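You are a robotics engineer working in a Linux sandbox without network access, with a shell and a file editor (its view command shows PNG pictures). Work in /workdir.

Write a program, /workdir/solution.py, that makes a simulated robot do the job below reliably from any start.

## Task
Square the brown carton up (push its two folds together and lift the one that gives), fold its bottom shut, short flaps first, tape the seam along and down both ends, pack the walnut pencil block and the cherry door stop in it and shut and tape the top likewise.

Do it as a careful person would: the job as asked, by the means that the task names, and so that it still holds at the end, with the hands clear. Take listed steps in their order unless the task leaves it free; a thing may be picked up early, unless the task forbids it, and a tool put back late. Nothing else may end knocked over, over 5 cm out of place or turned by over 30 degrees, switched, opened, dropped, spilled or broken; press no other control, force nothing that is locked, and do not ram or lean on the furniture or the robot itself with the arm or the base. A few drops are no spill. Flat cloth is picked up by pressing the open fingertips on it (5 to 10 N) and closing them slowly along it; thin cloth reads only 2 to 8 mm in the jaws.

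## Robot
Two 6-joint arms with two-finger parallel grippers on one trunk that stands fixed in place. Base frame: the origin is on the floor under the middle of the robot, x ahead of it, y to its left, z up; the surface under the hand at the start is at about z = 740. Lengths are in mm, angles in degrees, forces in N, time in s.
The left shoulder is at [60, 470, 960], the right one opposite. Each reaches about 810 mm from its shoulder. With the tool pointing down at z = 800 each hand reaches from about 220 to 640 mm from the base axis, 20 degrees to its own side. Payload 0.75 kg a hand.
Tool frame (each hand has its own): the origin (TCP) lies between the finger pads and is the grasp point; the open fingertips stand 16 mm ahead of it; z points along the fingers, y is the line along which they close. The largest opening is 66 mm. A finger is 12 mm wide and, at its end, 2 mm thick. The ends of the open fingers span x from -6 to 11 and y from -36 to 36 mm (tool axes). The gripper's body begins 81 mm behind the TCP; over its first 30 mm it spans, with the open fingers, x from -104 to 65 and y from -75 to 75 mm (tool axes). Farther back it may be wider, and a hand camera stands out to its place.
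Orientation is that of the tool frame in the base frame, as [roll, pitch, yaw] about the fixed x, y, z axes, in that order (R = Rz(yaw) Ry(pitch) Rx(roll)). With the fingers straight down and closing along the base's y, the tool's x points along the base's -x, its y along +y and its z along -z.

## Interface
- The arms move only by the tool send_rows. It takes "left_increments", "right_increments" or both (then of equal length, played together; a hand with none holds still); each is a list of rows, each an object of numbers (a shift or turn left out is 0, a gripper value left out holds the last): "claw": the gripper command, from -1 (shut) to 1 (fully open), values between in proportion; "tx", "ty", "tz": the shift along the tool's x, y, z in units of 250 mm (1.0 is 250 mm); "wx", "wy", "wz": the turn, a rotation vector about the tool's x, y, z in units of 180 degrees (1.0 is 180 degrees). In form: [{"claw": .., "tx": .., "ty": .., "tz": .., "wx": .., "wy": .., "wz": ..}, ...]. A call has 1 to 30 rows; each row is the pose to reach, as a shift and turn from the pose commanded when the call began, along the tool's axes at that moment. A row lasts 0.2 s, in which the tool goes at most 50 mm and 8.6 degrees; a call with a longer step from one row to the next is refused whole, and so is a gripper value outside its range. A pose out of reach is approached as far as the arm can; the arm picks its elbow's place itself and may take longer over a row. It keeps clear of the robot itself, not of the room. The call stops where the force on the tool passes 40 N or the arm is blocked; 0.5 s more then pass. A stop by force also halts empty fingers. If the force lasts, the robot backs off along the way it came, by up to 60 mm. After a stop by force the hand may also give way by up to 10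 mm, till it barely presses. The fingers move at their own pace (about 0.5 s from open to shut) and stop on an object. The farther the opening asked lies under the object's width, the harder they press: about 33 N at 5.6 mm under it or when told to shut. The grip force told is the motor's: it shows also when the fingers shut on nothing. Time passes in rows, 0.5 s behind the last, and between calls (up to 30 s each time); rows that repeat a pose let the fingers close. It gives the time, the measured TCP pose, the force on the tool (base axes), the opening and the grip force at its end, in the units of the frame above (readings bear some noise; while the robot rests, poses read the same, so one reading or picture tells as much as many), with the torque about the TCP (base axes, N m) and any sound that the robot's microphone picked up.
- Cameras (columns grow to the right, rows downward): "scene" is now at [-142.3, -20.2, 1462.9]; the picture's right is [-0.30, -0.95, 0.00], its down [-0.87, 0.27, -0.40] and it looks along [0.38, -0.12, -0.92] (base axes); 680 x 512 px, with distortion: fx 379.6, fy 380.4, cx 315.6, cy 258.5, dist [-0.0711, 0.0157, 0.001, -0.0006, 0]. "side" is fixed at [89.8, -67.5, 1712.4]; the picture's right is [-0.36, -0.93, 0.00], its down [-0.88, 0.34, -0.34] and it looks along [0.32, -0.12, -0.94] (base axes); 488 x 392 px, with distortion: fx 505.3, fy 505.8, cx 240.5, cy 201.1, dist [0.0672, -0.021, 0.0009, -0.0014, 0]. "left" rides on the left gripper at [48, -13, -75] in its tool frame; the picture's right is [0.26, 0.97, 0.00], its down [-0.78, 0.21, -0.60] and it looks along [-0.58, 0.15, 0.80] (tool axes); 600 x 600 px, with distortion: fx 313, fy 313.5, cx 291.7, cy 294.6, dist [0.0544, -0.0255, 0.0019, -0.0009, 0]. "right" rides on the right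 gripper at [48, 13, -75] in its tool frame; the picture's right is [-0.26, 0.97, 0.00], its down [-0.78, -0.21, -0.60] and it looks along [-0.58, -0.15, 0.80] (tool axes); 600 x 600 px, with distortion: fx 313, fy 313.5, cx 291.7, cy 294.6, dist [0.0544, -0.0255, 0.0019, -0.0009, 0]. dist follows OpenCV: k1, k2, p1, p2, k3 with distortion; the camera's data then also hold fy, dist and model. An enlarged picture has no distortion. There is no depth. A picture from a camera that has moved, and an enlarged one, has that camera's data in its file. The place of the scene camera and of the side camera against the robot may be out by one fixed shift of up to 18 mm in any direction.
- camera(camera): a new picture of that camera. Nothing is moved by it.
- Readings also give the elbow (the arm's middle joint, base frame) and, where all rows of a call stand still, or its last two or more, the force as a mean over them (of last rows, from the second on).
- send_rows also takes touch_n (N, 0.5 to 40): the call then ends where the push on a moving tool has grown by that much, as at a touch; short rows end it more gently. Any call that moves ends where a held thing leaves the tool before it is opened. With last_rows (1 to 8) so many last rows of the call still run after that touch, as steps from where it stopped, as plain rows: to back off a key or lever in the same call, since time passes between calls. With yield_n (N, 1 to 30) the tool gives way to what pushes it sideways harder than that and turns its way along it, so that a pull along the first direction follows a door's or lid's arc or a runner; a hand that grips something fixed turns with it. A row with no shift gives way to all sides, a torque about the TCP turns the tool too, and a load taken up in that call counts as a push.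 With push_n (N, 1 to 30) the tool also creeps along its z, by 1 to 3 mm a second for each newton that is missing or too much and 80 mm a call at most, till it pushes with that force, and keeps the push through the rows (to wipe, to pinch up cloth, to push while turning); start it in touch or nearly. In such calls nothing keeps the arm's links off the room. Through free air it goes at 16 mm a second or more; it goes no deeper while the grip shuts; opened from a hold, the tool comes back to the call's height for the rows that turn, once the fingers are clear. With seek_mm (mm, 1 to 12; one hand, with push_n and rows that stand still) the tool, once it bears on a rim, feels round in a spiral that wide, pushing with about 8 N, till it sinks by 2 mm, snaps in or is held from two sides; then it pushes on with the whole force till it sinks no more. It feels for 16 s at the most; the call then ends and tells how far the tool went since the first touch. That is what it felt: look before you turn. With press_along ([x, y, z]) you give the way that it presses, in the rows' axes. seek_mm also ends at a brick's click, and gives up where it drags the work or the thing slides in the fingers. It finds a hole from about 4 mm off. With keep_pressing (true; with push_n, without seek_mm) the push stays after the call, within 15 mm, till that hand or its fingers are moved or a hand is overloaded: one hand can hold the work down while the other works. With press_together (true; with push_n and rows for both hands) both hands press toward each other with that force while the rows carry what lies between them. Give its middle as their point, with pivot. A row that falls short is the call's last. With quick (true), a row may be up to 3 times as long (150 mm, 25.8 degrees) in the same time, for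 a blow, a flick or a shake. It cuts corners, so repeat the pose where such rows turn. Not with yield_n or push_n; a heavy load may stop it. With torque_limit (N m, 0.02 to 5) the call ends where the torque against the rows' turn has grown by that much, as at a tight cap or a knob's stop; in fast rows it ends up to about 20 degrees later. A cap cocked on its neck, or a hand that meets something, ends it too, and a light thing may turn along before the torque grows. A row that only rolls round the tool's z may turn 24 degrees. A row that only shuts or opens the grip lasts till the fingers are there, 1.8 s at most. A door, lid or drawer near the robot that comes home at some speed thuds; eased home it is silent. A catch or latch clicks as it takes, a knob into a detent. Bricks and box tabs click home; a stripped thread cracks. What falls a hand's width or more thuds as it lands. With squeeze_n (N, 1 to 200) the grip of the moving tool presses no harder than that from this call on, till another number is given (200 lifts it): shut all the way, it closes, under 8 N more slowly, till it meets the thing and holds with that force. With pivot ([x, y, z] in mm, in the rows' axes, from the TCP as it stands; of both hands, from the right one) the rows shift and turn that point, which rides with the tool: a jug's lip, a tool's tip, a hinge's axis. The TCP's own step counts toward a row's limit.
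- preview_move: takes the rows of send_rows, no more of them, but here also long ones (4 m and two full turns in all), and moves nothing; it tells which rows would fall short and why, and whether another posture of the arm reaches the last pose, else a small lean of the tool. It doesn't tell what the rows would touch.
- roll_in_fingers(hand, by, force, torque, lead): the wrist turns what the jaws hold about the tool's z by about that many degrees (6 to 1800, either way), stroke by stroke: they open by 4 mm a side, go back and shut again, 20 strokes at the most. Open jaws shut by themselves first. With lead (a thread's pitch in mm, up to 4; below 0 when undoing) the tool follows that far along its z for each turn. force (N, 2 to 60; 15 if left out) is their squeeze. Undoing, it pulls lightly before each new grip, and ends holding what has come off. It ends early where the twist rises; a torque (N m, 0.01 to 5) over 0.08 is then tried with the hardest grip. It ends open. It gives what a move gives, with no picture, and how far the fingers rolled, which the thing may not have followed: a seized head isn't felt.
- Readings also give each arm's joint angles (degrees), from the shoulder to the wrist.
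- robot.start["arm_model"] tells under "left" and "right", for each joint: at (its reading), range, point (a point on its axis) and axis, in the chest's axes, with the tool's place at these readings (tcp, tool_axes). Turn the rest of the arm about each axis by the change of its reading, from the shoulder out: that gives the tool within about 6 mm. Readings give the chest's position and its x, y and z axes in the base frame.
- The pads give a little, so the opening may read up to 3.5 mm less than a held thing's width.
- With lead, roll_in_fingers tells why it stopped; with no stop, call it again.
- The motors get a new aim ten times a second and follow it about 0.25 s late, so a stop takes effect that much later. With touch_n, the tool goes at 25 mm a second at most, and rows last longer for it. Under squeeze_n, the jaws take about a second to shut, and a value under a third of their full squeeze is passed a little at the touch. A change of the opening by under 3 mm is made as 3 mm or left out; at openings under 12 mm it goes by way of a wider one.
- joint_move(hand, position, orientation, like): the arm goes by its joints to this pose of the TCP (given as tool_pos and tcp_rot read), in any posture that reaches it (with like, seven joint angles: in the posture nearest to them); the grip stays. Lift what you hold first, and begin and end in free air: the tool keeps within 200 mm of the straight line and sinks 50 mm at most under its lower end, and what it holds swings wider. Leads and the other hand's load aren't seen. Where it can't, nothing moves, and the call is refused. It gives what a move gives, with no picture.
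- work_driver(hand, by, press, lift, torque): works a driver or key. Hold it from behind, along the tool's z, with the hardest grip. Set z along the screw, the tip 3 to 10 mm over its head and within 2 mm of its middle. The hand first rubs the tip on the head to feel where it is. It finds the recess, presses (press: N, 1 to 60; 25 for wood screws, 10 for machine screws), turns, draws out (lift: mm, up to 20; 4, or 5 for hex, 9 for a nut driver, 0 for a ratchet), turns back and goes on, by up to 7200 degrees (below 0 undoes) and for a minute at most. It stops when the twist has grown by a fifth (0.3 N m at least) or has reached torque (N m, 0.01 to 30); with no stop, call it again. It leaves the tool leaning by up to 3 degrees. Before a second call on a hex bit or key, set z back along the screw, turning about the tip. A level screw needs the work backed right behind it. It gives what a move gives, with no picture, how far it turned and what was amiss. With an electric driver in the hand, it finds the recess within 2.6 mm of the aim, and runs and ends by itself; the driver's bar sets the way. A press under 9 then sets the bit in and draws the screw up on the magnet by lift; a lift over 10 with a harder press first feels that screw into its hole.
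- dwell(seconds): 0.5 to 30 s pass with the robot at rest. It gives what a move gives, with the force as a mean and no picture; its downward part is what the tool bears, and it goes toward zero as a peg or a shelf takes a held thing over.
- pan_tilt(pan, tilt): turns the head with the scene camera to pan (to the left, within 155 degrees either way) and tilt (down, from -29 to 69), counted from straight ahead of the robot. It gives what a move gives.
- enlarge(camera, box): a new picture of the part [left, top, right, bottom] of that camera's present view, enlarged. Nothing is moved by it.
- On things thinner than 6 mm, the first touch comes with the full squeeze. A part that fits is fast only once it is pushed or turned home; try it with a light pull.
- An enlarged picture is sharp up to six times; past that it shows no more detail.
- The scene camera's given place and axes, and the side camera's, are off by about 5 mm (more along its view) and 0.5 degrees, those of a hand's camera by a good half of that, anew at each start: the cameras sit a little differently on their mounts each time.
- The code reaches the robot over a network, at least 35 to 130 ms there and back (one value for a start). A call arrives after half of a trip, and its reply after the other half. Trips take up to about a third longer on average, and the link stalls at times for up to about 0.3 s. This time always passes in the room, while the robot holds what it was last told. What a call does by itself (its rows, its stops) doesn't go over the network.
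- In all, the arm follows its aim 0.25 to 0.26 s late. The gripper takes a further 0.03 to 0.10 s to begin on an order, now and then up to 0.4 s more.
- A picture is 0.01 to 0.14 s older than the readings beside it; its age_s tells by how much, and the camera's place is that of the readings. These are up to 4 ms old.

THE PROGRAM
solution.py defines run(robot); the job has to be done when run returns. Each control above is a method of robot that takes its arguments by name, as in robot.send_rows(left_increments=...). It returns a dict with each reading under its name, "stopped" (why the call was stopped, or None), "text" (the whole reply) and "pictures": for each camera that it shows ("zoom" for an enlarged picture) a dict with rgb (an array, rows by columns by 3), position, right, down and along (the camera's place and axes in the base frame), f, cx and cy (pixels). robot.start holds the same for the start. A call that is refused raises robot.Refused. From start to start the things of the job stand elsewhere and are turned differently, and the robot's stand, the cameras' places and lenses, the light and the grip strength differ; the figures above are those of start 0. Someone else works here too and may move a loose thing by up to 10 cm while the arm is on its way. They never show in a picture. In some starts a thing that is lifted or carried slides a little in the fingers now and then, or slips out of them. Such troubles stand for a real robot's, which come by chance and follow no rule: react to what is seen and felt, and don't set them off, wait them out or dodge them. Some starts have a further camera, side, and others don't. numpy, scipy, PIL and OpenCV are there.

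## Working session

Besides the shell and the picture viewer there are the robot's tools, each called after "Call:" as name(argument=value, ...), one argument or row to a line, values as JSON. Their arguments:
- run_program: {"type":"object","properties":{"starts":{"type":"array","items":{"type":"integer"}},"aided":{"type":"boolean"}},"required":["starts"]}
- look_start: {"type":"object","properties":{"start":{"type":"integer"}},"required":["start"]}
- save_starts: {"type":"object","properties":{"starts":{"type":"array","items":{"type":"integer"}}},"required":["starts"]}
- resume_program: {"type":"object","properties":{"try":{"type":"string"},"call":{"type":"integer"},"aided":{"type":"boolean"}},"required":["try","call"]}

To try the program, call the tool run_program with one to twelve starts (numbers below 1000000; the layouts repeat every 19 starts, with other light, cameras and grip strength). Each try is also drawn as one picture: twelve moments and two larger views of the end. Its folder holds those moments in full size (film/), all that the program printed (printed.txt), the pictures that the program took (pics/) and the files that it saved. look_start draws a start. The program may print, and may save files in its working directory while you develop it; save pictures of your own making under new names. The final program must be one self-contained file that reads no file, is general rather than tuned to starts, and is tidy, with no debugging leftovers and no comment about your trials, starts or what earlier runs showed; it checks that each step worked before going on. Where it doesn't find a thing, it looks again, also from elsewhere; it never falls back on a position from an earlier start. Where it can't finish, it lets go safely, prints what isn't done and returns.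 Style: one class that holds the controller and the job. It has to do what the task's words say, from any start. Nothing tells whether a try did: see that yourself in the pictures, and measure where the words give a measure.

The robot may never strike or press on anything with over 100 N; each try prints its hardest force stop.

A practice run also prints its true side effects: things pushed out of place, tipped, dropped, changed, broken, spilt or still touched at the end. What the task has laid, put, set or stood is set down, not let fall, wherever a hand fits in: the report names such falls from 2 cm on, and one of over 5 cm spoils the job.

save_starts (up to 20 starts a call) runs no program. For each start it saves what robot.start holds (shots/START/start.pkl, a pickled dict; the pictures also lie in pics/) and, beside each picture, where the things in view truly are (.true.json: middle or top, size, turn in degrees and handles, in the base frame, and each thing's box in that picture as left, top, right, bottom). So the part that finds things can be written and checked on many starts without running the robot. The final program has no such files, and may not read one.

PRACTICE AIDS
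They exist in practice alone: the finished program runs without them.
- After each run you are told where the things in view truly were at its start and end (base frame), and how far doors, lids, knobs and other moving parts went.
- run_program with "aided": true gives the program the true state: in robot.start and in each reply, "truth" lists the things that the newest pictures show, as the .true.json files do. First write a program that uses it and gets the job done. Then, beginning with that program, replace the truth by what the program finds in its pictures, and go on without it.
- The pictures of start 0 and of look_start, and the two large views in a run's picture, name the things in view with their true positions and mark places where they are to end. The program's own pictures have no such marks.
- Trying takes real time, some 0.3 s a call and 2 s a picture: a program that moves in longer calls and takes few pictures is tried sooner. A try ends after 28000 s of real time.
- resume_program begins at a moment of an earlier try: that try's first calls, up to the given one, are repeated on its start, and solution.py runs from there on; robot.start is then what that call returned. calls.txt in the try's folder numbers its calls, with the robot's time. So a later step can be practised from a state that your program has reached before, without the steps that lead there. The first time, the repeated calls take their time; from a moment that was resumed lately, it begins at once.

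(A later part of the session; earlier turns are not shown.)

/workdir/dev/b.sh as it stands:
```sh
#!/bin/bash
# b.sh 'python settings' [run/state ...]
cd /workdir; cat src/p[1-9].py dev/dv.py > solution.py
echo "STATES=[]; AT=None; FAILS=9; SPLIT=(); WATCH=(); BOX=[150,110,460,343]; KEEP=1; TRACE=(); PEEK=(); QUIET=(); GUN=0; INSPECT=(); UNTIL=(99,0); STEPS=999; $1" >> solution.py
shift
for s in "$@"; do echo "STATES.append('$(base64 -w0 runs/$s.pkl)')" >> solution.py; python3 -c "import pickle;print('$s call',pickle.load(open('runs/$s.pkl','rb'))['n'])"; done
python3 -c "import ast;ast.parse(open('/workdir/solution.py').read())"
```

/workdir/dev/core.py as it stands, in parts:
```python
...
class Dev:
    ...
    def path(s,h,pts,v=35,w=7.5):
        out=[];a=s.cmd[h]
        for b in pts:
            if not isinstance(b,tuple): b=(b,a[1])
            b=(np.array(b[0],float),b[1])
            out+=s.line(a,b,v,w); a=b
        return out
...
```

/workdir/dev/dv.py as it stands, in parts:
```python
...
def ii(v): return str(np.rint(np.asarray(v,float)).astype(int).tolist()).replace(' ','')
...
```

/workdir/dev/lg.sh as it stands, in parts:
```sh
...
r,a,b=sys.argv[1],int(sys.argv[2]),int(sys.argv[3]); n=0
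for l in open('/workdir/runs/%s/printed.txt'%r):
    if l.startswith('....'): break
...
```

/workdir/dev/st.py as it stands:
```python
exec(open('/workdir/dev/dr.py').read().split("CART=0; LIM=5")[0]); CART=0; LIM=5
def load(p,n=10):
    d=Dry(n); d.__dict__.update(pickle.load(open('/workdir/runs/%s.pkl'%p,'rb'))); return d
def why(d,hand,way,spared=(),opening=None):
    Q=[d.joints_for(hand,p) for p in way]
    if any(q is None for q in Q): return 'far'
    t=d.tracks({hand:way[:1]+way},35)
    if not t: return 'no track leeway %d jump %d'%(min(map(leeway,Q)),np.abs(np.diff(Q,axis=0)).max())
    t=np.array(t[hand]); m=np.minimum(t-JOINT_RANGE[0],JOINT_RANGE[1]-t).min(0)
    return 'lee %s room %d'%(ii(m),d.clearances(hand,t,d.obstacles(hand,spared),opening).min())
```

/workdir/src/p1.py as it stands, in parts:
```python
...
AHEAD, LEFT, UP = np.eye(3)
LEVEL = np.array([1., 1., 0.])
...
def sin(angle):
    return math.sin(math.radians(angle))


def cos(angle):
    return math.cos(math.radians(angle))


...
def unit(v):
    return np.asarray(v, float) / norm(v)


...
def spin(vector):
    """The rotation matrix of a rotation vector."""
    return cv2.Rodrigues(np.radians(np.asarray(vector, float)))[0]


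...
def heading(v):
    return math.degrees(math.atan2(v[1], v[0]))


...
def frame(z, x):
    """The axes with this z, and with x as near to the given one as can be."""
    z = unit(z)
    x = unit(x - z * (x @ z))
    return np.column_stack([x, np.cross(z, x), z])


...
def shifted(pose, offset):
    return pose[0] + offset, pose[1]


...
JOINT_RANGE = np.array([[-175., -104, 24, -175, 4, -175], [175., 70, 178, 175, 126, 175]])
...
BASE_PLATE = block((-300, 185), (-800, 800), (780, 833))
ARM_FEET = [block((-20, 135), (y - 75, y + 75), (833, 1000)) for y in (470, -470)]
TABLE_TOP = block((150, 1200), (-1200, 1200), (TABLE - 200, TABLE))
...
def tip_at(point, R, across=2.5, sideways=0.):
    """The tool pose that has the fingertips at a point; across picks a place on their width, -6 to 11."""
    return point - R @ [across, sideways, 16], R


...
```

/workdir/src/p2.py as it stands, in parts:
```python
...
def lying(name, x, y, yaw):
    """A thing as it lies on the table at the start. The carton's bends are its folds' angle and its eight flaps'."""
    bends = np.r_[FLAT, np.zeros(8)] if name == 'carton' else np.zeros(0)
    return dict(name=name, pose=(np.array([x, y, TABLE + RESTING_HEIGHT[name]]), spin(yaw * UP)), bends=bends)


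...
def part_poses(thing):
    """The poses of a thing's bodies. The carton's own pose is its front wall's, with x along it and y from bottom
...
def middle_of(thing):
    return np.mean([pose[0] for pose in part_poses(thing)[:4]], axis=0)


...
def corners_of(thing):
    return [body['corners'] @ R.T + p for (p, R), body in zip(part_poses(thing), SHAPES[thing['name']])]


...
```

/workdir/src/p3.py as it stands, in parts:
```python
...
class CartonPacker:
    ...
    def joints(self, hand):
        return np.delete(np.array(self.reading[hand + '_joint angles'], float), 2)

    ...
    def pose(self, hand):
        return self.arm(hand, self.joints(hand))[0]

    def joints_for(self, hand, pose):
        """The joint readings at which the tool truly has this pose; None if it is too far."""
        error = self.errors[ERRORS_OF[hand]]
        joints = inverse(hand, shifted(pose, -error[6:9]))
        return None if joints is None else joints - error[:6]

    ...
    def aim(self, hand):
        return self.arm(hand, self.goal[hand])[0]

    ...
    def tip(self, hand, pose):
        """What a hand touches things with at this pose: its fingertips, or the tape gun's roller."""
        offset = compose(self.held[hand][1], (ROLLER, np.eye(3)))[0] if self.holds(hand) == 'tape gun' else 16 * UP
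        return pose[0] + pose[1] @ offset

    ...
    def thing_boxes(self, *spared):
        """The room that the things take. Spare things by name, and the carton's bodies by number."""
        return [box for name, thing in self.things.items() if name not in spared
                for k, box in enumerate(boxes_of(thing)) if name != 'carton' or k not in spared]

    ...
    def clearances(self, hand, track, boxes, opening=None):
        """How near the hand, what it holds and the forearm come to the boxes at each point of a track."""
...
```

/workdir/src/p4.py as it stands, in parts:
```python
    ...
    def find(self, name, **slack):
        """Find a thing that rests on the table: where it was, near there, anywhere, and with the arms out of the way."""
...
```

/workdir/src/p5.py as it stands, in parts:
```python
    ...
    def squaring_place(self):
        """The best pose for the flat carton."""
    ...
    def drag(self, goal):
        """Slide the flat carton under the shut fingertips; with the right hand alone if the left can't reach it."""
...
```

View /tmp/m.png

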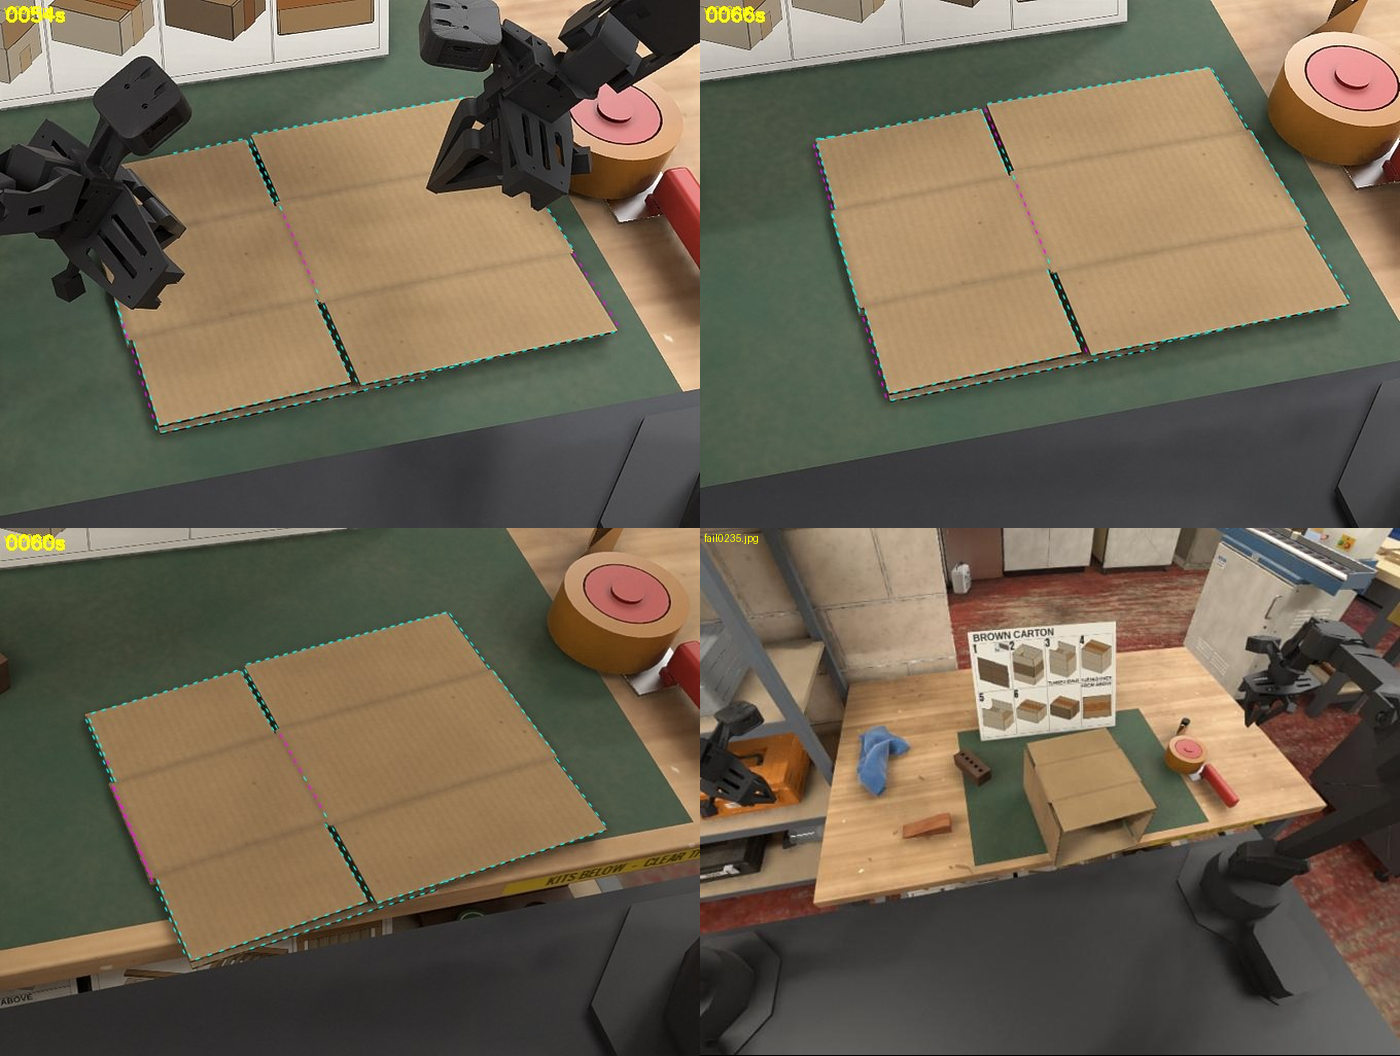

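```bash
cd /workdir; cat > /tmp/a.py <<'E'
exec(open('/workdir/dev/st.py').read())
print(JOINT_RANGE)
for r in ('114_start153/s_fail185','114_start153/s_fail222','114_start153/s_fail328','114_start158/s_fail184'):
    d=load(r); c=d.things['carton']
    print(r,'goal',d.goal['left'],'now',d.joints('left'),'tip',ii(d.tip('left',d.aim('left'))),'z',d.aim('left')[1][:,2].round(2).tolist(), 'head',heading(d.aim('left')[1][:,2]))
    print('   right',d.goal['right'])
d=load('114_start158/s_fail235'); carton=d.things['carton']
ahead = unit(carton['pose'][1][:, 1] * np.sign(carton['pose'][1][0, 1]) * LEVEL)
left, corners = np.cross(UP, ahead), np.vstack(corners_of(carton))
grip = max((pose[0] for pose in part_poses(carton)[4:]), key=lambda hinge: hinge @ (UP - ahead)) - 42 * ahead
axes = frame(cos(22) * ahead + sin(22) * left, -left)
start=tip_at(grip-6*UP,spin(22*left)@axes)
pre=shifted(start,6*UP-65*ahead)
print(grip,d.joints_for('right',pre),d.joints_for('right',start))
for nm,b in (('plate',[BASE_PLATE]),('feet',ARM_FEET),('things',d.thing_boxes()),('table',[TABLE_TOP])):
    print(nm,d.clearances('right',[d.joints_for('right',pre),d.joints_for('right',start)],b,66))
E
python3 /tmp/a.py; dev/b.sh "FAILS=0; TRACE=('bring_near',); PEEK=('drag',); WATCH=('brown carton back wall',); BOX=[250,150,520,353]; STEPS=1
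_d=Dev.drag
def _drag(s,goal):
    _d(s,goal); s.find('carton',shift=12.,turn=6.); raise RuntimeError('stop here')
Dev.drag=_drag" 114_start156/s_2_0
```

```text
[[-175. -104.   24. -175.    4. -175.]
 [ 175.   70.  178.  175.  126.  175.]]
114_start153/s_fail185 goal [ 64.4  52.7  78.9 -76.1   8.8 172.5] now [ 64.9  51.9  78.2 -73.    8.6 170. ] tip [370,-105,747] z [0.44, -0.58, -0.68] head -53.06086725165393
   right [  0.4  10.8 122.6  51.6  60.2 146.2]
114_start153/s_fail222 goal [ 66.   55.4  74.4 -69.   12.2 167.9] now [ 65.9  55.2  74.8 -69.   11.5 167.6] tip [368,-118,741] z [0.46, -0.57, -0.68] head -50.62831610950028
   right [  1.5  12.3 120.4  50.7  61.4 146.2]
114_start153/s_fail328 goal [ 68.5  56.7  68.8 -51.9  25.6 160.8] now [ 68.5  56.6  68.7 -51.1  25.9 160.2] tip [367,-111,741] z [0.53, -0.42, -0.74] head -38.573987525721584
   right [-12.   17.5 119.1  46.7  65.5 137. ]
114_start158/s_fail184 goal [ 72.2  58.5  67.4 -64.7  24.6 173.5] now [ 72.1  58.3  67.9 -65.4  24.3 175.4] tip [348,-139,741] z [0.56, -0.47, -0.68] head -40.43653673127063
   right [ -2.9   6.  128.9  54.3  61.  143. ]
[ 264.7 -265.3  895.7] [110.8  -3.3 169.6 -91.8  68.6  82.1] [  77.8   -0.3  169.6 -126.3   62.9   87.7]
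plate [20.8 14.8]
feet [-8.4 -2.8]
things [32.2 21. ]
table [60. 60.]
114_start156/s_2_0 call 43
```

Call:
resume_program(
  try="114_start156",
  call=43,
  aided=true,
)

```text
start 156: the program ran to its end; ended at 123 s after 14 calls; force stops 0; side effects: order back is still touched; order left is still touched; picture: runs/115_start156/film.png
truly, at the start (base frame, mm): brown carton middle [391.0, -243.0, 742.0], turned -88.0 degrees; walnut pencil block middle [467.0, 45.0, 759.0], turned -92.0 degrees; brown carton inside top [346.0, -245.0, 818.0], turned -88.0 degrees; cherry door stop middle [304.0, 158.0, 757.0], turned -165.0 degrees; brown carton front bottom flap middle [302.0, -247.0, 742.0], turned to 0.0 degrees (shut 90.0, open 0.0); brown carton back wall middle [396.0, -393.0, 751.0], turned to 178.0 degrees (shut 90.0, open 0.0); brown carton back bottom flap middle [308.0, -396.0, 751.0], turned to 0.0 degrees (shut 90.0, open 0.0); brown carton left wall middle [390.0, -213.0, 748.0], turned to 2.0 degrees (shut 90.0, open 0.0); brown carton left bottom flap middle [305.0, -216.0, 748.0], turned to 0.0 degrees (shut 90.0, open 0.0); brown carton right bottom flap middle [313.0, -426.0, 744.0], turned to -0.0 degrees (shut 90.0, open 0.0); brown carton right wall middle [397.0, -423.0, 744.0], turned to 2.0 degrees (shut 90.0, open 0.0); brown carton front top flap middle [480.0, -240.0, 742.0], turned to 0.0 degrees (shut 90.0, open 0.0); brown carton left top flap middle [475.0, -210.0, 748.0], turned to 0.0 degrees (shut 90.0, open 0.0); brown carton back top flap middle [485.0, -390.0, 751.0], turned to 0.0 degrees (shut 90.0, open 0.0); red tape gun middle [415.0, -580.0, 769.0], turned 0.0 degrees; carton leaflet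 middle [695.0, -230.0, 873.0], turned -90.0 degrees
truly, at the end (base frame, mm): brown carton middle [391.0, -243.0, 745.0], turned -87.0 degrees; walnut pencil block middle [467.0, 45.0, 759.0], turned -92.0 degrees; brown carton inside top [346.0, -248.0, 822.0], turned -87.0 degrees; cherry door stop middle [304.0, 158.0, 757.0], turned -165.0 degrees; brown carton back wall middle [397.0, -393.0, 749.0], turned to 178.0 degrees (shut 90.0, open 0.0); brown carton left wall middle [389.0, -213.0, 753.0], turned to 2.0 degrees (shut 90.0, open 0.0); brown carton right wall middle [399.0, -423.0, 742.0], turned to 2.0 degrees (shut 90.0, open 0.0); brown carton back bottom flap middle [309.0, -397.0, 749.0], turned to 0.0 degrees (shut 90.0, open 0.0); brown carton right bottom flap middle [314.0, -427.0, 742.0], turned to 0.0 degrees (shut 90.0, open 0.0); brown carton left bottom flap middle [304.0, -217.0, 753.0], turned to 0.0 degrees (shut 90.0, open 0.0); brown carton back top flap middle [486.0, -389.0, 749.0], turned to 0.0 degrees (shut 90.0, open 0.0); brown carton left top flap middle [474.0, -209.0, 753.0], turned to 0.0 degrees (shut 90.0, open 0.0); brown carton front bottom flap middle [302.0, -247.0, 745.0], turned to 0.0 degrees (shut 90.0, open 0.0); brown carton front top flap middle [479.0, -239.0, 745.0], turned to 0.0 degrees (shut 90.0, open 0.0); red tape gun middle [415.0, -580.0, 769.0], turned 0.0 degrees; carton leaflet middle [695.0, -230.0, 873.0], turned -90.0 degrees
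truly, parts that move: brown carton front bottom flap turns from 90 (shut) to 0 (open) degrees: 0 at the start, 0 to 0 on the way, 0 at the end; brown carton back wall turns from 90 (shut) to 0 (open) degrees: 178 at the start, 178 to 178 on the way, 178 at the end; brown carton back bottom flap turns from 90 (shut) to 0 (open) degrees: 0 at the start, 0 to 0 on the way, 0 at the end; brown carton left wall turns from 90 (shut) to 0 (open) degrees: 2 at the start, 2 to 2 on the way, 2 at the end; brown carton left bottom flap turns from 90 (shut) to 0 (open) degrees: 0 at the start, 0 to 0 on the way, 0 at the end; brown carton right bottom flap turns from 90 (shut) to 0 (open) degrees: -0 at the start, -0 to -0 on the way, 0 at the end; brown carton right wall turns from 90 (shut) to 0 (open) degrees: 2 at the start, 2 to 2 on the way, 2 at the end; brown carton front top flap turns from 90 (shut) to 0 (open) degrees: 0 at the start, 0 to 0 on the way, 0 at the end
1]
  46 see tape gun 0.64 at [414,-584,768] yaw 0 err [-1,-4,-1] 0 tilt 0/0
  47 see pencil block 0.94 at [470,40,759] yaw 87 err [3,-5,0] 0 tilt 0/0
  48 see door stop 0.89 at [309,155,757] yaw -165 err [5,-3,0] 0 tilt 0/0
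  49 see carton 0.77 at [395,-321,747] yaw -88 bends [3,0,0,0,0,0,0,0,0] true [?,0,0,?,0,?,0,?,?] err [1,-3,0] [1,-3,1]
  55 see carton 0.75 at [394,-322,747] yaw -88 bends [3,0,0,0,0,0,0,0,0] true [2,0,0,0,0,0,0,0,?] err [1,-4,0] [0,-4,1]



....................................................................................................................................................................................................................................................................................................................................................................................................................................................................................................................................................................................................................................................................................................................................................................................................................................................................................................................................................................................................................................................................................................................................................................................................................................................................................................................................................
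                                                                          ~~~~~~~^^
  File "solution.py", line 2129, in brief
    return ' '.join('%s y%d t%d'%(ii(t['centre']),t['yaw'],t.get('tilt',0)) for w in WATCH for t in [s.truth.get(TRUE.get(w,w))] if t and t['n']>=s.n)
           ~~~~~~~~^^^^^^^^^^^^^^^^^^^^^^^^^^^^^^^^^^^^^^^^^^^^^^^^^^^^^^^^^^^^^^^^^^^^^^^^^^^^^^^^^^^^^^^^^^^^^^^^^^^^^^^^^^^^^^^^^^^^^^^^^^^^^^^^^^^
  File "solution.py", line 2129, in <genexpr>
    return ' '.join('%s y%d t%d'%(ii(t['centre']),t['yaw'],t.get('tilt',0)) for w in WATCH for t in [s.truth.get(TRUE.get(w,w))] if t and t['n']>=s.n)
                                                  ~^^^^^^^
KeyError: 'yaw'

== end at (2, 0) call 57 t 123
```

```bash
cd /workdir; sed -i "s/ii(t\['centre'\]),t\['yaw'\],t.get/ii(t['centre']),t.get('yaw',0),t.get/" dev/dv.py; dev/b.sh "FAILS=0; TRACE=('bring_near',); PEEK=('drag',); WATCH=('brown carton back wall','brown carton left wall'); BOX=[250,150,520,353]; STEPS=1
_d=Dev.drag
def _drag(s,goal):
    _d(s,goal); s.find('carton',shift=12.,turn=6.); raise RuntimeError('stop here')
Dev.drag=_drag" 114_start156/s_2_0
```

```text
114_start156/s_2_0 call 43
```

Call:
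resume_program(
  try="114_start156",
  call=43,
  aided=true,
)

```text
start 156: the program ran to its end; ended at 148 s after 32 calls; force stops 0; side effects: none; picture: runs/116_start156/film.png
truly, at the start (base frame, mm): brown carton middle [391.0, -243.0, 742.0], turned -88.0 degrees; walnut pencil block middle [467.0, 45.0, 759.0], turned -92.0 degrees; brown carton inside top [346.0, -245.0, 818.0], turned -88.0 degrees; cherry door stop middle [304.0, 158.0, 757.0], turned -165.0 degrees; brown carton front bottom flap middle [302.0, -247.0, 742.0], turned to 0.0 degrees (shut 90.0, open 0.0); brown carton back wall middle [396.0, -393.0, 751.0], turned to 178.0 degrees (shut 90.0, open 0.0); brown carton back bottom flap middle [308.0, -396.0, 751.0], turned to 0.0 degrees (shut 90.0, open 0.0); brown carton left wall middle [390.0, -213.0, 748.0], turned to 2.0 degrees (shut 90.0, open 0.0); brown carton left bottom flap middle [305.0, -216.0, 748.0], turned to 0.0 degrees (shut 90.0, open 0.0); brown carton right bottom flap middle [313.0, -426.0, 744.0], turned to -0.0 degrees (shut 90.0, open 0.0); brown carton right wall middle [397.0, -423.0, 744.0], turned to 2.0 degrees (shut 90.0, open 0.0); brown carton front top flap middle [480.0, -240.0, 742.0], turned to 0.0 degrees (shut 90.0, open 0.0); brown carton left top flap middle [475.0, -210.0, 748.0], turned to 0.0 degrees (shut 90.0, open 0.0); brown carton back top flap middle [485.0, -390.0, 751.0], turned to 0.0 degrees (shut 90.0, open 0.0); red tape gun middle [415.0, -580.0, 769.0], turned 0.0 degrees; carton leaflet middle [695.0, -230.0, 873.0], turned -90.0 degrees
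truly, at the end (base frame, mm): brown carton middle [388.0, -235.0, 742.0], turned -89.0 degrees; walnut pencil block middle [467.0, 45.0, 759.0], turned -92.0 degrees; brown carton inside top [344.0, -236.0, 818.0], turned -89.0 degrees; cherry door stop middle [304.0, 158.0, 757.0], turned -165.0 degrees; red tape gun middle [415.0, -580.0, 769.0], turned 0.0 degrees; brown carton right bottom flap middle [308.0, -417.0, 744.0], turned to 0.0 degrees (shut 90.0, open 0.0); brown carton right wall middle [392.0, -415.0, 744.0], turned to 2.0 degrees (shut 90.0, open 0.0); brown carton back bottom flap middle [303.0, -387.0, 751.0], turned to 0.0 degrees (shut 90.0, open 0.0); brown carton back wall middle [392.0, -385.0, 751.0], turned to 178.0 degrees (shut 90.0, open 0.0); brown carton right top flap middle [477.0, -413.0, 744.0], turned to 0.0 degrees (shut 90.0, open 0.0); brown carton back top flap middle [481.0, -383.0, 751.0], turned to 0.0 degrees (shut 90.0, open 0.0); blue buffing cloth middle [601.0, 305.0, 758.0], its own corners [[492.0, 276.0, 741.0], [600.0, 302.0, 741.0], [721.0, 372.0, 741.0], [624.0, 241.0, 741.0]], 26% lying open; brown carton front bottom flap middle [299.0, -237.0, 742.0], turned to 0.0 degrees (shut 90.0, open 0.0)
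truly, parts that move: brown carton front bottom flap turns from 90 (shut) to 0 (open) degrees: 0 at the start, 0 to 0 on the way, 0 at the end; brown carton back wall turns from 90 (shut) to 0 (open) degrees: 178 at the start, 178 to 178 on the way, 178 at the end; brown carton back bottom flap turns from 90 (shut) to 0 (open) degrees: 0 at the start, 0 to 0 on the way, 0 at the end; brown carton left wall turns from 90 (shut) to 0 (open) degrees: 2 at the start, 2 to 2 on the way, 2 at the end; brown carton left bottom flap turns from 90 (shut) to 0 (open) degrees: 0 at the start, 0 to 0 on the way, 0 at the end; brown carton right bottom flap turns from 90 (shut) to 0 (open) degrees: -0 at the start, -0 to -0 on the way, 0 at the end; brown carton right wall turns from 90 (shut) to 0 (open) degrees: 2 at the start, 2 to 2 on the way, 2 at the end; brown carton front top flap turns from 90 (shut) to 0 (open) degrees: 0 at the start, 0 to 0 on the way, 0 at the end
391,759] o[1,1,4] F[-1,-1,22] w0.0 [398,-392,751] y0 t0 [389,-213,748] y0 t0
    60 drag:21 L[392,-193,755] o[-2,0,0] F[1,0,7] w0.0 R[400,-392,759] o[0,1,0] F[3,0,1] w0.0 [398,-392,751] y0 t0 [389,-213,748] y0 t0
    62 drag:22 L[369,-150,753] o[-3,2,-2] F[3,-2,4] w0.0 R[375,-357,760] o[2,-6,1] F[3,-3,3] w0.0 [392,-385,751] y0 t0 [387,-205,748] y0 t0
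    64 drag:24 L[375,-152,754] o[0,2,-1] F[-2,2,12] w0.0 R[374,-351,760] o[2,-6,1] F[3,-3,4] w0.0 [392,-385,751] y0 t0 [387,-205,748] y0 t0
    66 drag:24 L[372,-150,753] o[-1,3,-2] F[3,-3,4] w0.0 R[373,-350,759] o[2,-5,0] F[3,-2,2] w0.0 [392,-385,751] y0 t0 [387,-205,748] y0 t0
    68 drag:26 L[373,-151,754] o[0,3,-1] F[1,0,-2] w0.0 R[371,-344,759] o[0,1,0] F[2,0,-2] w0.0 [392,-385,751] y0 t0 [387,-205,748] y0 t0
    70 drag:26 L[371,-153,806] o[-1,-1,2] F[2,-4,-4] w0.0 R[374,-351,801] o[1,0,0] F[0,0,-3] w0.0 [392,-385,751] y0 t0 [387,-205,748] y0 t0
  74 see carton 0.77 at [391,-313,747] yaw -89 bends [3,0,0,0,0,0,0,0,0] true [2,0,0,0,0,0,0,0,?] err [3,-3,1] [1,-3,1]
!! 75 2_0 stop here bring_near:1206 _drag:2217 [?,0,0,?,0,?,0,?,?]



....................................................................................................................................................................................................................................................................................................................................................................................................................................................................................................................................................................................................................................................................................................................................................................................................................................................................................................................................................................................................................................................................................................................................................................................................................................................................................................................................................
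!! 75 2_0 stop here bring_near:1206 _drag:2217 [?,0,0,?,0,?,0,?,?]
== end at (2, 0) call 75 t 147
```

```bash
cd /workdir; cat runs/116_start156/printed.txt | grep -v '^\.\.\.' | cut -c1-220 | tail -24
```

```text
== 2_0 bring_near call 43 t 100 cpu 1
  44 see leaflet 0.71 at [678,-236,871] yaw -91
  45 see carton 0.77 at [395,-321,747] yaw -88 bends [3,0,0,0,0,0,0,0,0] true [?,0,0,?,0,?,0,?,?] err [1,-3,0] [1,-3,1]
  46 see tape gun 0.64 at [414,-583,767] yaw 0 err [-1,-3,-2] 0 tilt 0/0
  47 see pencil block 0.94 at [470,40,759] yaw 87 err [3,-5,0] 0 tilt 0/0
  48 see door stop 0.89 at [309,155,757] yaw -165 err [5,-3,0] 0 tilt 0/0
  49 see carton 0.77 at [395,-321,747] yaw -88 bends [3,0,0,0,0,0,0,0,0] true [?,0,0,?,0,?,0,?,?] err [1,-3,0] [1,-3,1]
  54 see carton 0.80 at [395,-322,746] yaw -88 bends [3,0,0,0,0,0,0,0,0] true [2,0,0,0,0,0,0,0,?] err [3,-4,0] [1,-4,1]
    56 drag:20 L[395,-194,760] o[2,-1,2] F[-2,5,3] w0.0 R[401,-392,758] o[0,1,3] F[-3,-2,9] w0.0 [398,-393,749] y0 t0 [389,-213,753] y0 t0
    58 drag:21 L[392,-193,755] o[-2,0,-4] F[0,0,11] w0.0 R[402,-391,759] o[1,1,4] F[-1,-1,22] w0.0 [398,-392,751] y0 t0 [389,-213,748] y0 t0
    60 drag:21 L[392,-193,755] o[-2,0,0] F[1,0,7] w0.0 R[400,-392,759] o[0,1,0] F[3,0,1] w0.0 [398,-392,751] y0 t0 [389,-213,748] y0 t0
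    62 drag:22 L[369,-150,753] o[-3,2,-2] F[3,-2,4] w0.0 R[375,-357,760] o[2,-6,1] F[3,-3,3] w0.0 [392,-385,751] y0 t0 [387,-205,748] y0 t0
    64 drag:24 L[375,-152,754] o[0,2,-1] F[-2,2,12] w0.0 R[374,-351,760] o[2,-6,1] F[3,-3,4] w0.0 [392,-385,751] y0 t0 [387,-205,748] y0 t0
    66 drag:24 L[372,-150,753] o[-1,3,-2] F[3,-3,4] w0.0 R[373,-350,759] o[2,-5,0] F[3,-2,2] w0.0 [392,-385,751] y0 t0 [387,-205,748] y0 t0
    68 drag:26 L[373,-151,754] o[0,3,-1] F[1,0,-2] w0.0 R[371,-344,759] o[0,1,0] F[2,0,-2] w0.0 [392,-385,751] y0 t0 [387,-205,748] y0 t0
    70 drag:26 L[371,-153,806] o[-1,-1,2] F[2,-4,-4] w0.0 R[374,-351,801] o[1,0,0] F[0,0,-3] w0.0 [392,-385,751] y0 t0 [387,-205,748] y0 t0
  74 see carton 0.77 at [391,-313,747] yaw -89 bends [3,0,0,0,0,0,0,0,0] true [2,0,0,0,0,0,0,0,?] err [3,-3,1] [1,-3,1]
!! 75 2_0 stop here bring_near:1206 _drag:2217 [?,0,0,?,0,?,0,?,?]



!! 75 2_0 stop here bring_near:1206 _drag:2217 [?,0,0,?,0,?,0,?,?]
== end at (2, 0) call 75 t 147
```

```bash
cd /workdir; grep -n "def tip_at" -A12 src/p1.py; grep -n "def pointing" -A8 src/p1.py;  grep -n "def touching" -A10 src/p1.py; grep -n "def hand_boxes" -A22 src/p1.py src/p2.py; cat > /tmp/a.py <<'E'
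exec(open('/workdir/dev/st.py').read())
import glob,os
for r in sorted(glob.glob('/workdir/runs/114_*')+glob.glob('/workdir/runs/101_*')):
    r=os.path.basename(r)
    try: d=load(r+'/s_2_0')
    except Exception as e: print(r,e); continue
    L=open('/workdir/runs/%s/printed.txt'%r).read(); L=L[L.find('== 2_0'):L.find('== 3_0')]
    P=[(int(m[1]),int(m[2]),int(m[3]),int(m[4])) for m in re.finditer(r'(\d+) see carton [\d.]+ at \[(-?\d+),(-?\d+),\d+\] yaw (-?\d+)',L)]
    g=d.squaring_place(); c=d.things['carton']; gm=middle_of(dict(c,pose=g))
    out=[]
    for a,b in list(zip(P,P[1:]))[:8]:
        if b[0]-a[0]<9: continue
        th=lying('carton',0,0,a[3]); th=dict(th,pose=shifted(th['pose'],(np.array([a[1],a[2],0])-middle_of(th))*LEVEL)); d.things['carton']=th
        got={}
        def tr(hand,pose,*x,**k): got[hand]=(int(heading(pose[1][:,2])),int(round(math.degrees(math.asin(-pose[1][2,2])))))
        def stop(*x,**k): raise StopIteration
        d.travel,d.still_there=tr,stop
        try: d.drag(g)
        except (StopIteration,RuntimeError): pass
        out.append('want %s got %s %s'%(ii([gm[0]-a[1],gm[1]-a[2],-90-a[3]]),ii(np.subtract(b,a)[1:]),' '.join(h[0]+str(v) for h,v in got.items())))
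    print(r[-3:],' | '.join(out))
E
python3 /tmp/a.py
```

```text
213:def tip_at(point, R, across=2.5, sideways=0.):
214-    """The tool pose that has the fingertips at a point; across picks a place on their width, -6 to 11."""
215-    return point - R @ [across, sideways, 16], R
216-
217-
218-def touching(point, normal, R):
219-    """The tool pose that has the fingertips' foremost edge at a point of a face."""
220-    return tip_at(point, R, -6 if R[:, 0] @ normal > 0 else 11)
221-
76:def pointing(bearing, dip, roll=0):
77-    """Tool axes with the fingers toward a bearing and below the level; at roll 0 the jaws are level."""
78-    ahead = toward(bearing)
79-    return frame(cos(dip) * ahead - sin(dip) * UP, -sin(dip) * ahead - cos(dip) * UP) @ spin(roll * UP)
80-
81-
82-def compose(a, b):
83-    return a[0] + a[1] @ b[0], a[1] @ b[1]
84-
218:def touching(point, normal, R):
219-    """The tool pose that has the fingertips' foremost edge at a point of a face."""
220-    return tip_at(point, R, -6 if R[:, 0] @ normal > 0 else 11)
221-
src/p1.py:191:def hand_boxes(hand, opening):
src/p1.py-192-    """The gripper in tool axes: fingers, slide, the two cameras and the wrist."""
src/p1.py-193-    side = 1 if hand == 'right' else -1
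src/p1.py-194-    fingers = [block((-6 - 20 * f, 11 + 14 * f * f), (s * opening / 2, s * (opening / 2 + 2 + 20 * f)),
src/p1.py-195-                     (16 - 65 * f, 16 - 65 * f + 22)) for f in (1 / 3, 2 / 3, 1) for s in (1, -1)]
src/p1.py-196-    links = block((-20, 20), (-opening / 2 - 30, opening / 2 + 30), (-76, -49))
src/p1.py-197-    return fingers + [links, block((-20, 20), (-77, 77), (-100, -76)), block((-120, -65), (-25, 25), (-137, -93)),
src/p1.py-198-                      block((40, 65), (side, 25 * side), (-98, -75)), block((-60, 30), (-25, 25), (-150, -100)),
src/p1.py-199-                      block((-35, 30), (-28, 28), (-225, -150))]
src/p1.py-200-
src/p1.py-201-
src/p1.py-202-@functools.lru_cache(None)
src/p1.py-203-def hand_skin(hand, opening):
src/p1.py-204-    return skin(hand_boxes(hand, opening))
src/p1.py-205-
src/p1.py-206-
src/p1.py-207-def limb_boxes(points, axes):
src/p1.py-208-    """The upper arm and the forearm."""
src/p1.py-209-    return [((a + b) / 2, frame(b - a, axes[1]), np.array([30, 30, norm(b - a) / 2 + 15]))
src/p1.py-210-            for a, b in ((points[1], points[2]), (points[2], points[3]))]
src/p1.py-211-
src/p1.py-212-
src/p1.py-213-def tip_at(point, R, across=2.5, sideways=0.):
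130 want [-125,124,1] got [-97,141,42] r(70, 62) | want [-29,-17,-41] got [-29,-12,-11] l(-50, 40) r(70, 62) | want [1,-5,-31] got [-1,-1,-1] l(-50, 40) r(70, 62)
131 want [-67,57,6] got [0,-4,2] l(-70, 40) r(70, 62) | want [-67,62,4] got [-8,0,0] l(-70, 40) r(70, 62) | want [-60,62,4] got [-23,26,-7] l(-70, 40) r(70, 62)
134 want [-29,136,-37] got [-32,130,-31] r(70, 62) | want [2,7,-6] got [-1,7,0] l(-50, 40) r(70, 62)
135 want [-8,93,-24] got [0,0,0] l(-70, 62) r(70, 62) | want [-8,93,-24] got [-9,54,-15] l(-70, 62) r(70, 62) | want [1,39,-9] got [-14,15,-7] l(-70, 62) r(70, 62)
140 want [-66,22,23] got [0,0,0] l(-70, 40) r(70, 62) | want [-66,22,23] got [-81,-7,22] l(-70, 40) r(70, 62) | want [15,29,1] got [24,18,-1] l(-70, 62) r(70, 62)
142 want [-54,-77,23] got [0,0,0] l(-70, 62) r(70, 62) | want [-54,-77,23] got [-48,-59,23] l(-70, 62) r(70, 62) | want [-6,-18,0] got [0,0,0] l(-70, 62) r(70, 62) | want [-6,-18,0] got [-6,-23,2] l(-70, 62) r(70, 62)
144 want [46,65,-9] got [1,0,0] l(-70, 62) r(70, 62) | want [45,65,-9] got [52,62,-10] l(-70, 62) r(70, 62)
145 want [-65,29,-13] got [-53,9,-7] l(-70, 50) r(70, 62) | want [-12,20,-6] got [0,-1,0] l(-90, 50) r(70, 62) | want [-12,21,-6] got [-2,0,-3] l(-90, 50) r(70, 62)
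146 want [-31,-24,-4] got [0,0,-1] l(-70, 62) r(70, 62) | want [-31,-24,-3] got [-35,-34,3] l(-70, 62) r(70, 62) | want [4,10,-6] got [1,0,0] l(-70, 62) r(70, 62) | want [3,10,-6] got [7,16,-11] l(-70, 62) r(70, 62)
147 want [22,78,-1] got [0,0,-1] l(-70, 62) r(90, 62) | want [22,78,0] got [26,68,-4] l(-70, 62) r(90, 62)
148 want [-48,34,0] got [-9,7,-2] l(-90, 40) r(70, 62) | want [-38,27,2] got [-32,15,3] l(-70, 62) r(70, 62)
151 
152 want [50,91,0] got [47,98,1] r(70, 62)
153 want [-29,148,-37] got [-29,133,-29] r(70, 62) | want [0,15,-8] got [-2,3,0] l(-50, 40) r(70, 62)
154 want [-32,93,-24] got [-10,74,-17] l(-70, 62) r(70, 62) | want [-22,19,-6] got [-16,12,-5] l(-70, 62) r(90, 62)
155 want [-17,-14,21] got [-23,-40,31] l(-50, 50) r(70, 62) | want [6,27,-10] got [20,14,-7] l(-70, 50) r(70, 62)
156 want [-25,42,-2] got [-3,6,-1] l(-70, 40) r(70, 62) | want [-22,37,-1] got [-3,6,-1] l(-70, 40) r(70, 62) | want [-20,32,0] got [-1,6,0] l(-70, 40) r(70, 62)
157 want [19,-73,-25] got [35,-75,-19] l(-90, 62) r(70, 62) | want [-16,2,-6] got [-1,0,0] l(-70, 62) r(70, 62) | want [-15,2,-6] got [-4,-3,-3] l(-70, 62) r(70, 62)
158 want [-24,43,-8] got [-24,44,0] r(70, 62) | want [0,-1,-8] got [-1,0,0] l(-50, 40) r(70, 62)
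159 want [-65,21,23] got [0,0,0] l(-70, 40) r(70, 62) | want [-65,21,23] got [-57,9,24] l(-70, 40) r(70, 62)
160 want [-25,58,5] got [-1,0,0] l(-90, 40) r(70, 62) | want [-24,58,5] got [-6,31,-2] l(-90, 40) r(70, 62) | want [-18,27,7] got [2,0,0] l(-90, 50) r(70, 62) | want [-20,27,7] got [-5,21,-1] l(-90, 40) r(70, 62)
161 want [-80,-82,23] got [-50,-70,25] l(-70, 62) r(70, 62)
162 want [-24,-1,5] got [-26,-26,10] l(-70, 62) r(70, 62)
163 want [40,68,-8] got [-1,0,0] l(-70, 62) r(70, 62) | want [41,68,-8] got [46,62,-8] l(-70, 62) r(70, 62)
```

```bash
cd /workdir; cat src/p7.py; grep -n "def grips" -B2 -A75 src/p6.py | head -130
```

```text
    # ------------------------------------------------------------ packing

    @staticmethod
    def taking(item, along, height, turn, dip=90, lean=0):
        """The poses above and at an item for a grip across it; turn is from its length to where the fingers point."""
        position, R = item['pose']
        bearing = heading(R[:, 0]) + turn
        axes = spin(lean * toward(bearing)) @ pointing(bearing, dip)
        hold = tip_at((position + along * R[:, 0]) * LEVEL + (TABLE + height + 6 * cos(dip)) * UP, axes)
        return [shifted(hold, 30 * UP - 25 * axes[:, 2]), hold]

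    def packing_grip(self, item, least=.4):
        """The right hand's way to a grip from straight above at an item's end; None if it has none with such ease."""
        name = item['name']
        way = self.choose('right', (self.taking(item, end, 23, 180 * (end < 0)) for end in ITEMS[name]), (name,), FULL_OPENING)
        return way if way and self.ease('right', way, (name,), FULL_OPENING) > least else None

    def handy_places(self, item):
        """Poses on the table at which the right hand can take an item for packing."""
        others, (position, R) = self.thing_boxes(item['name']) + [BASE_PLATE], item['pose']
        spots = itertools.product(np.array([0, 10, 20, 40, 60]) + max(250, self.table_edge + 35), range(0, 141, 20))
        for x, y in sorted(spots, key=lambda at: math.dist(at, (270, 50))):
            for turn in sorted(range(-180, 180, 20), key=abs):
                moved = dict(item, pose=(np.array([x, y, position[2]]), spin(turn * UP) @ R))
                cloud = skin(boxes_of(moved))
                if cloud[:, 0].min() > self.table_edge - 25 and distance([cloud], others)[0] > 25 and self.packing_grip(moved, .7):
                    yield moved['pose']

    def hand_over(self, item):
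        """Set an item down within the right hand's reach."""
        name, balance, places = item['name'], BALANCE[item['name']], list(itertools.islice(self.handy_places(item), 50))
        slants = sorted(itertools.product((90, 70, 55, 42), (0, 10, -10, 20, -20), (0, 10, -10, 20, -20)),
                        key=lambda s: (90 - s[0]) / 3 + abs(s[1]) + 1.3 * abs(s[2]))
        for least, hand, (dip, skew, lean), turn in itertools.product((.7, .2), HANDS, slants, (0, 180)):
            way = self.taking(item, balance, 13, turn + skew, dip, lean)
            if self.ease(hand, way, (name, 'table'), FULL_OPENING) < least:
                continue
            hold = compose(invert(item['pose']), self.taking(item, balance, 13, turn, dip)[1])
            ends = ([shifted(end, 50 * UP), end] for place in places for end in [compose(place, hold)])
            end = self.choose(hand, ends, (name, 'table'), FULL_OPENING)
            if end:
                break
        else:
            return self.make_room(item)
        self.pick(hand, name, way, FULL_OPENING, 26, 50, balance * AHEAD)
        self.nudge(10, **{hand: 45 * UP})
        self.set_down(hand, end[1])

    def make_room(self, item):
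        """Draw the carton away from an item that lies too close to it for a hand, or else push the item."""
        carton = self.things['carton']
        cloud, others = skin(boxes_of(carton)), self.thing_boxes('carton')
        shifts = [-far * LEFT for far in (70, 50, 30) if distance([cloud - far * LEFT], others)[0] > 15]
        if shifts and distance([cloud], boxes_of(item))[0] < 55:
            self.draw_carton(shifts[0])
        else:
            self.slide_out(item, np.array([max(330, self.table_edge + 80), 110., 0.]))

    def push_ways(self, hand, item, shift):
        """A hand's ways down behind a thing, along with it by a shift, and up again."""
        name, ahead = item['name'], unit(shift)
        centre = (item['pose'][0] + item['pose'][1][:, 0] * BALANCE[name]) * LEVEL + (TABLE + 11) * UP
        line = centre - np.outer(np.arange(0, 200, 3), ahead)
        behind = line[np.flatnonzero(distance(line[:, None], boxes_of(item)) < 2).max(initial=0)]
        for gap, dip, bearing in itertools.product((22, 12), (75, 62, 50), range(-150, 151, 20)):
            axes, start = pointing(bearing, dip), behind - gap * ahead
            way = [touching(point, -ahead, axes) for point in (start + 50 * UP, start, behind + shift, behind + shift - 12 * ahead + 50 * UP)]
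            if self.ease(hand, way[:2], ('table',), 0) > .1:
                yield way

    def slide_out(self, item, goal):
        """Push a thing that no hand can take toward a place on the open table, with the shut fingertips."""
        name, (position, R) = item['name'], item['pose']
        cloud, others = skin(boxes_of(item)), self.thing_boxes(name) + [BASE_PLATE]

        def merit(shift):
            room = distance([cloud + share * shift for share in np.linspace(0, 1, 8)], others, 80.)
            risky = room.min() < min(room[0], 12) - 4 or (position + shift)[0] < self.table_edge + 55
            sloping = name == 'door stop' and unit(shift) @ R[:, 0] < -.5
            return room[-1] - .4 * norm((position + shift - goal) * LEVEL) - 500 * (risky or sloping)

        shifts = sorted((far * toward(bearing) for bearing in range(0, 360, 15) for far in (50, 90)), key=merit, reverse=True)
        for shift, hand in itertools.product([shift for shift in shifts if merit(shift) > -300], HANDS):
            way = self.choose(hand, self.push_ways(hand, item, shift), (name, 'table'), 0)
            if way:
                break
        else:
            raise RuntimeError('the %s is out of reach' % name)
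        self.travel(hand, way[0], 0)
        self.still_there(name, 5., ('scene', hand))
        self.move(8, **{hand: way[1:]})
        self.things[name] = dict(item, pose=shifted(item['pose'], shift))
        self.park(hand)

    def set_down(self, hand, pose):
        """Bring a held item to the table with the hand at about this pose, and let go."""
        name, held = self.held[hand]
        item = dict(self.things[name], pose=compose(pose, held))
        pose = compose(grounded(item)['pose'], invert(held))
        self.travel(hand, shifted(pose, 45 * UP))
        self.move(7, {hand: -3 * UP}, **{hand: pose})
        self.held[hand] = None
        self.relax(12, {hand: FULL_OPENING}, **{hand: [pose, pose, shifted(pose, 45 * UP - 30 * pose[1][:, 2])]})
        self.park(hand)

    def lower_in(self, name):
        """Lower the held item into the carton, beside what is in it, till its free end rests on the bottom.
        The hand only just fits between the flaps, so it goes in at the middle and then to the side."""
        flaps = self.flaps()
        far, left, wall = flaps['far']['out'], flaps['left']['out'], flaps['far']['hinge'] * LEVEL + TABLE * UP
        taken = sum((self.things[other]['pose'][0] - wall) @ left for other in self.packed)
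        first, last = -np.sign(taken) * np.array([16, 22]) if self.packed else (0, 26)
        way = [tip_at(wall - 37 * far + aside * left + height * UP, pointing(heading(far), 68))
               for aside, height in ((first, 265), (first, 92), (last, 84), (last, 63))]
        self.travel('right', way[0])
        self.still_there('carton')
        self.move(10, right=way[1])
        self.settle('right')
        self.move(5, right=way[2:])
        self.held['right'] = None
        self.grip(right=FULL_OPENING)
        self.move(12, right=way[2::-1])

    def lies_inside(self, name):
        """Look into the carton with the right hand's camera."""
        carton = self.find('carton')
        middle = middle_of(carton) * LEVEL + TABLE * UP
        self.travel('right', tip_at(middle + 215 * UP, pointing(heading(mouth(carton)['far']['out']), 105)), FULL_OPENING, False)
        view = self.view('right')
        walls = project(view['lens'], self.camera_pose(view), skin(boxes_of(carton)[:4]))
        view['log'] = view['log'] - np.median(sample(view['log'], walls[None]), axis=1)
        for other in self.packed:  # paint it out, or it may pass for this one
            pixels = project(view['lens'], self.camera_pose(view), np.vstack(corners_of(self.things[other])))
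            hull = cv2.convexHull(np.rint(pixels).astype(np.int32))
            cv2.polylines(cv2.fillConvexPoly(view['log'], hull, (0, 0, 0)), [hull], True, (0, 0, 0), 5)
        guesses = [dict(guess, pose=shifted(guess['pose'], 2 * CARD * UP), colour=shaded_wood) for guess in ways_to_lie(name, *middle[:2], 0)]
        return self.search(guesses, (32, 80), SEARCH[name][2], view, tilt=4.)

    def pack(self):
        """Put the items into the carton, the nearer one first."""
        for name in sorted(set(ITEMS) - self.packed, key=lambda name: self.things[name]['pose'][0][0]):
            if name in self.lifted and self.lies_inside(name):
                self.packed.add(name)
                continue
            self.park()
            self.find('carton')
            for _ in range(4):
                way = self.packing_grip(self.find(name, shift=12., turn=8.))
                if way:
                    break
                self.hand_over(self.things[name])
            else:
                raise RuntimeError('the %s does not come within reach' % name)
            self.pick('right', name, way, FULL_OPENING, 26, 50)
            self.lifted.add(name)
            self.nudge(10, right=50 * UP)
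            self.lower_in(name)
            if not self.lies_inside(name):
                raise RuntimeError('the %s is not in the carton' % name)
            self.packed.add(name)
        for name in ITEMS:
            self.things.pop(name, None)
        self.park()
        shift = (self.standing_place() - middle_of(self.find('carton'))) * LEVEL
        if norm(shift) > 35:
            self.draw_carton(shift)
```

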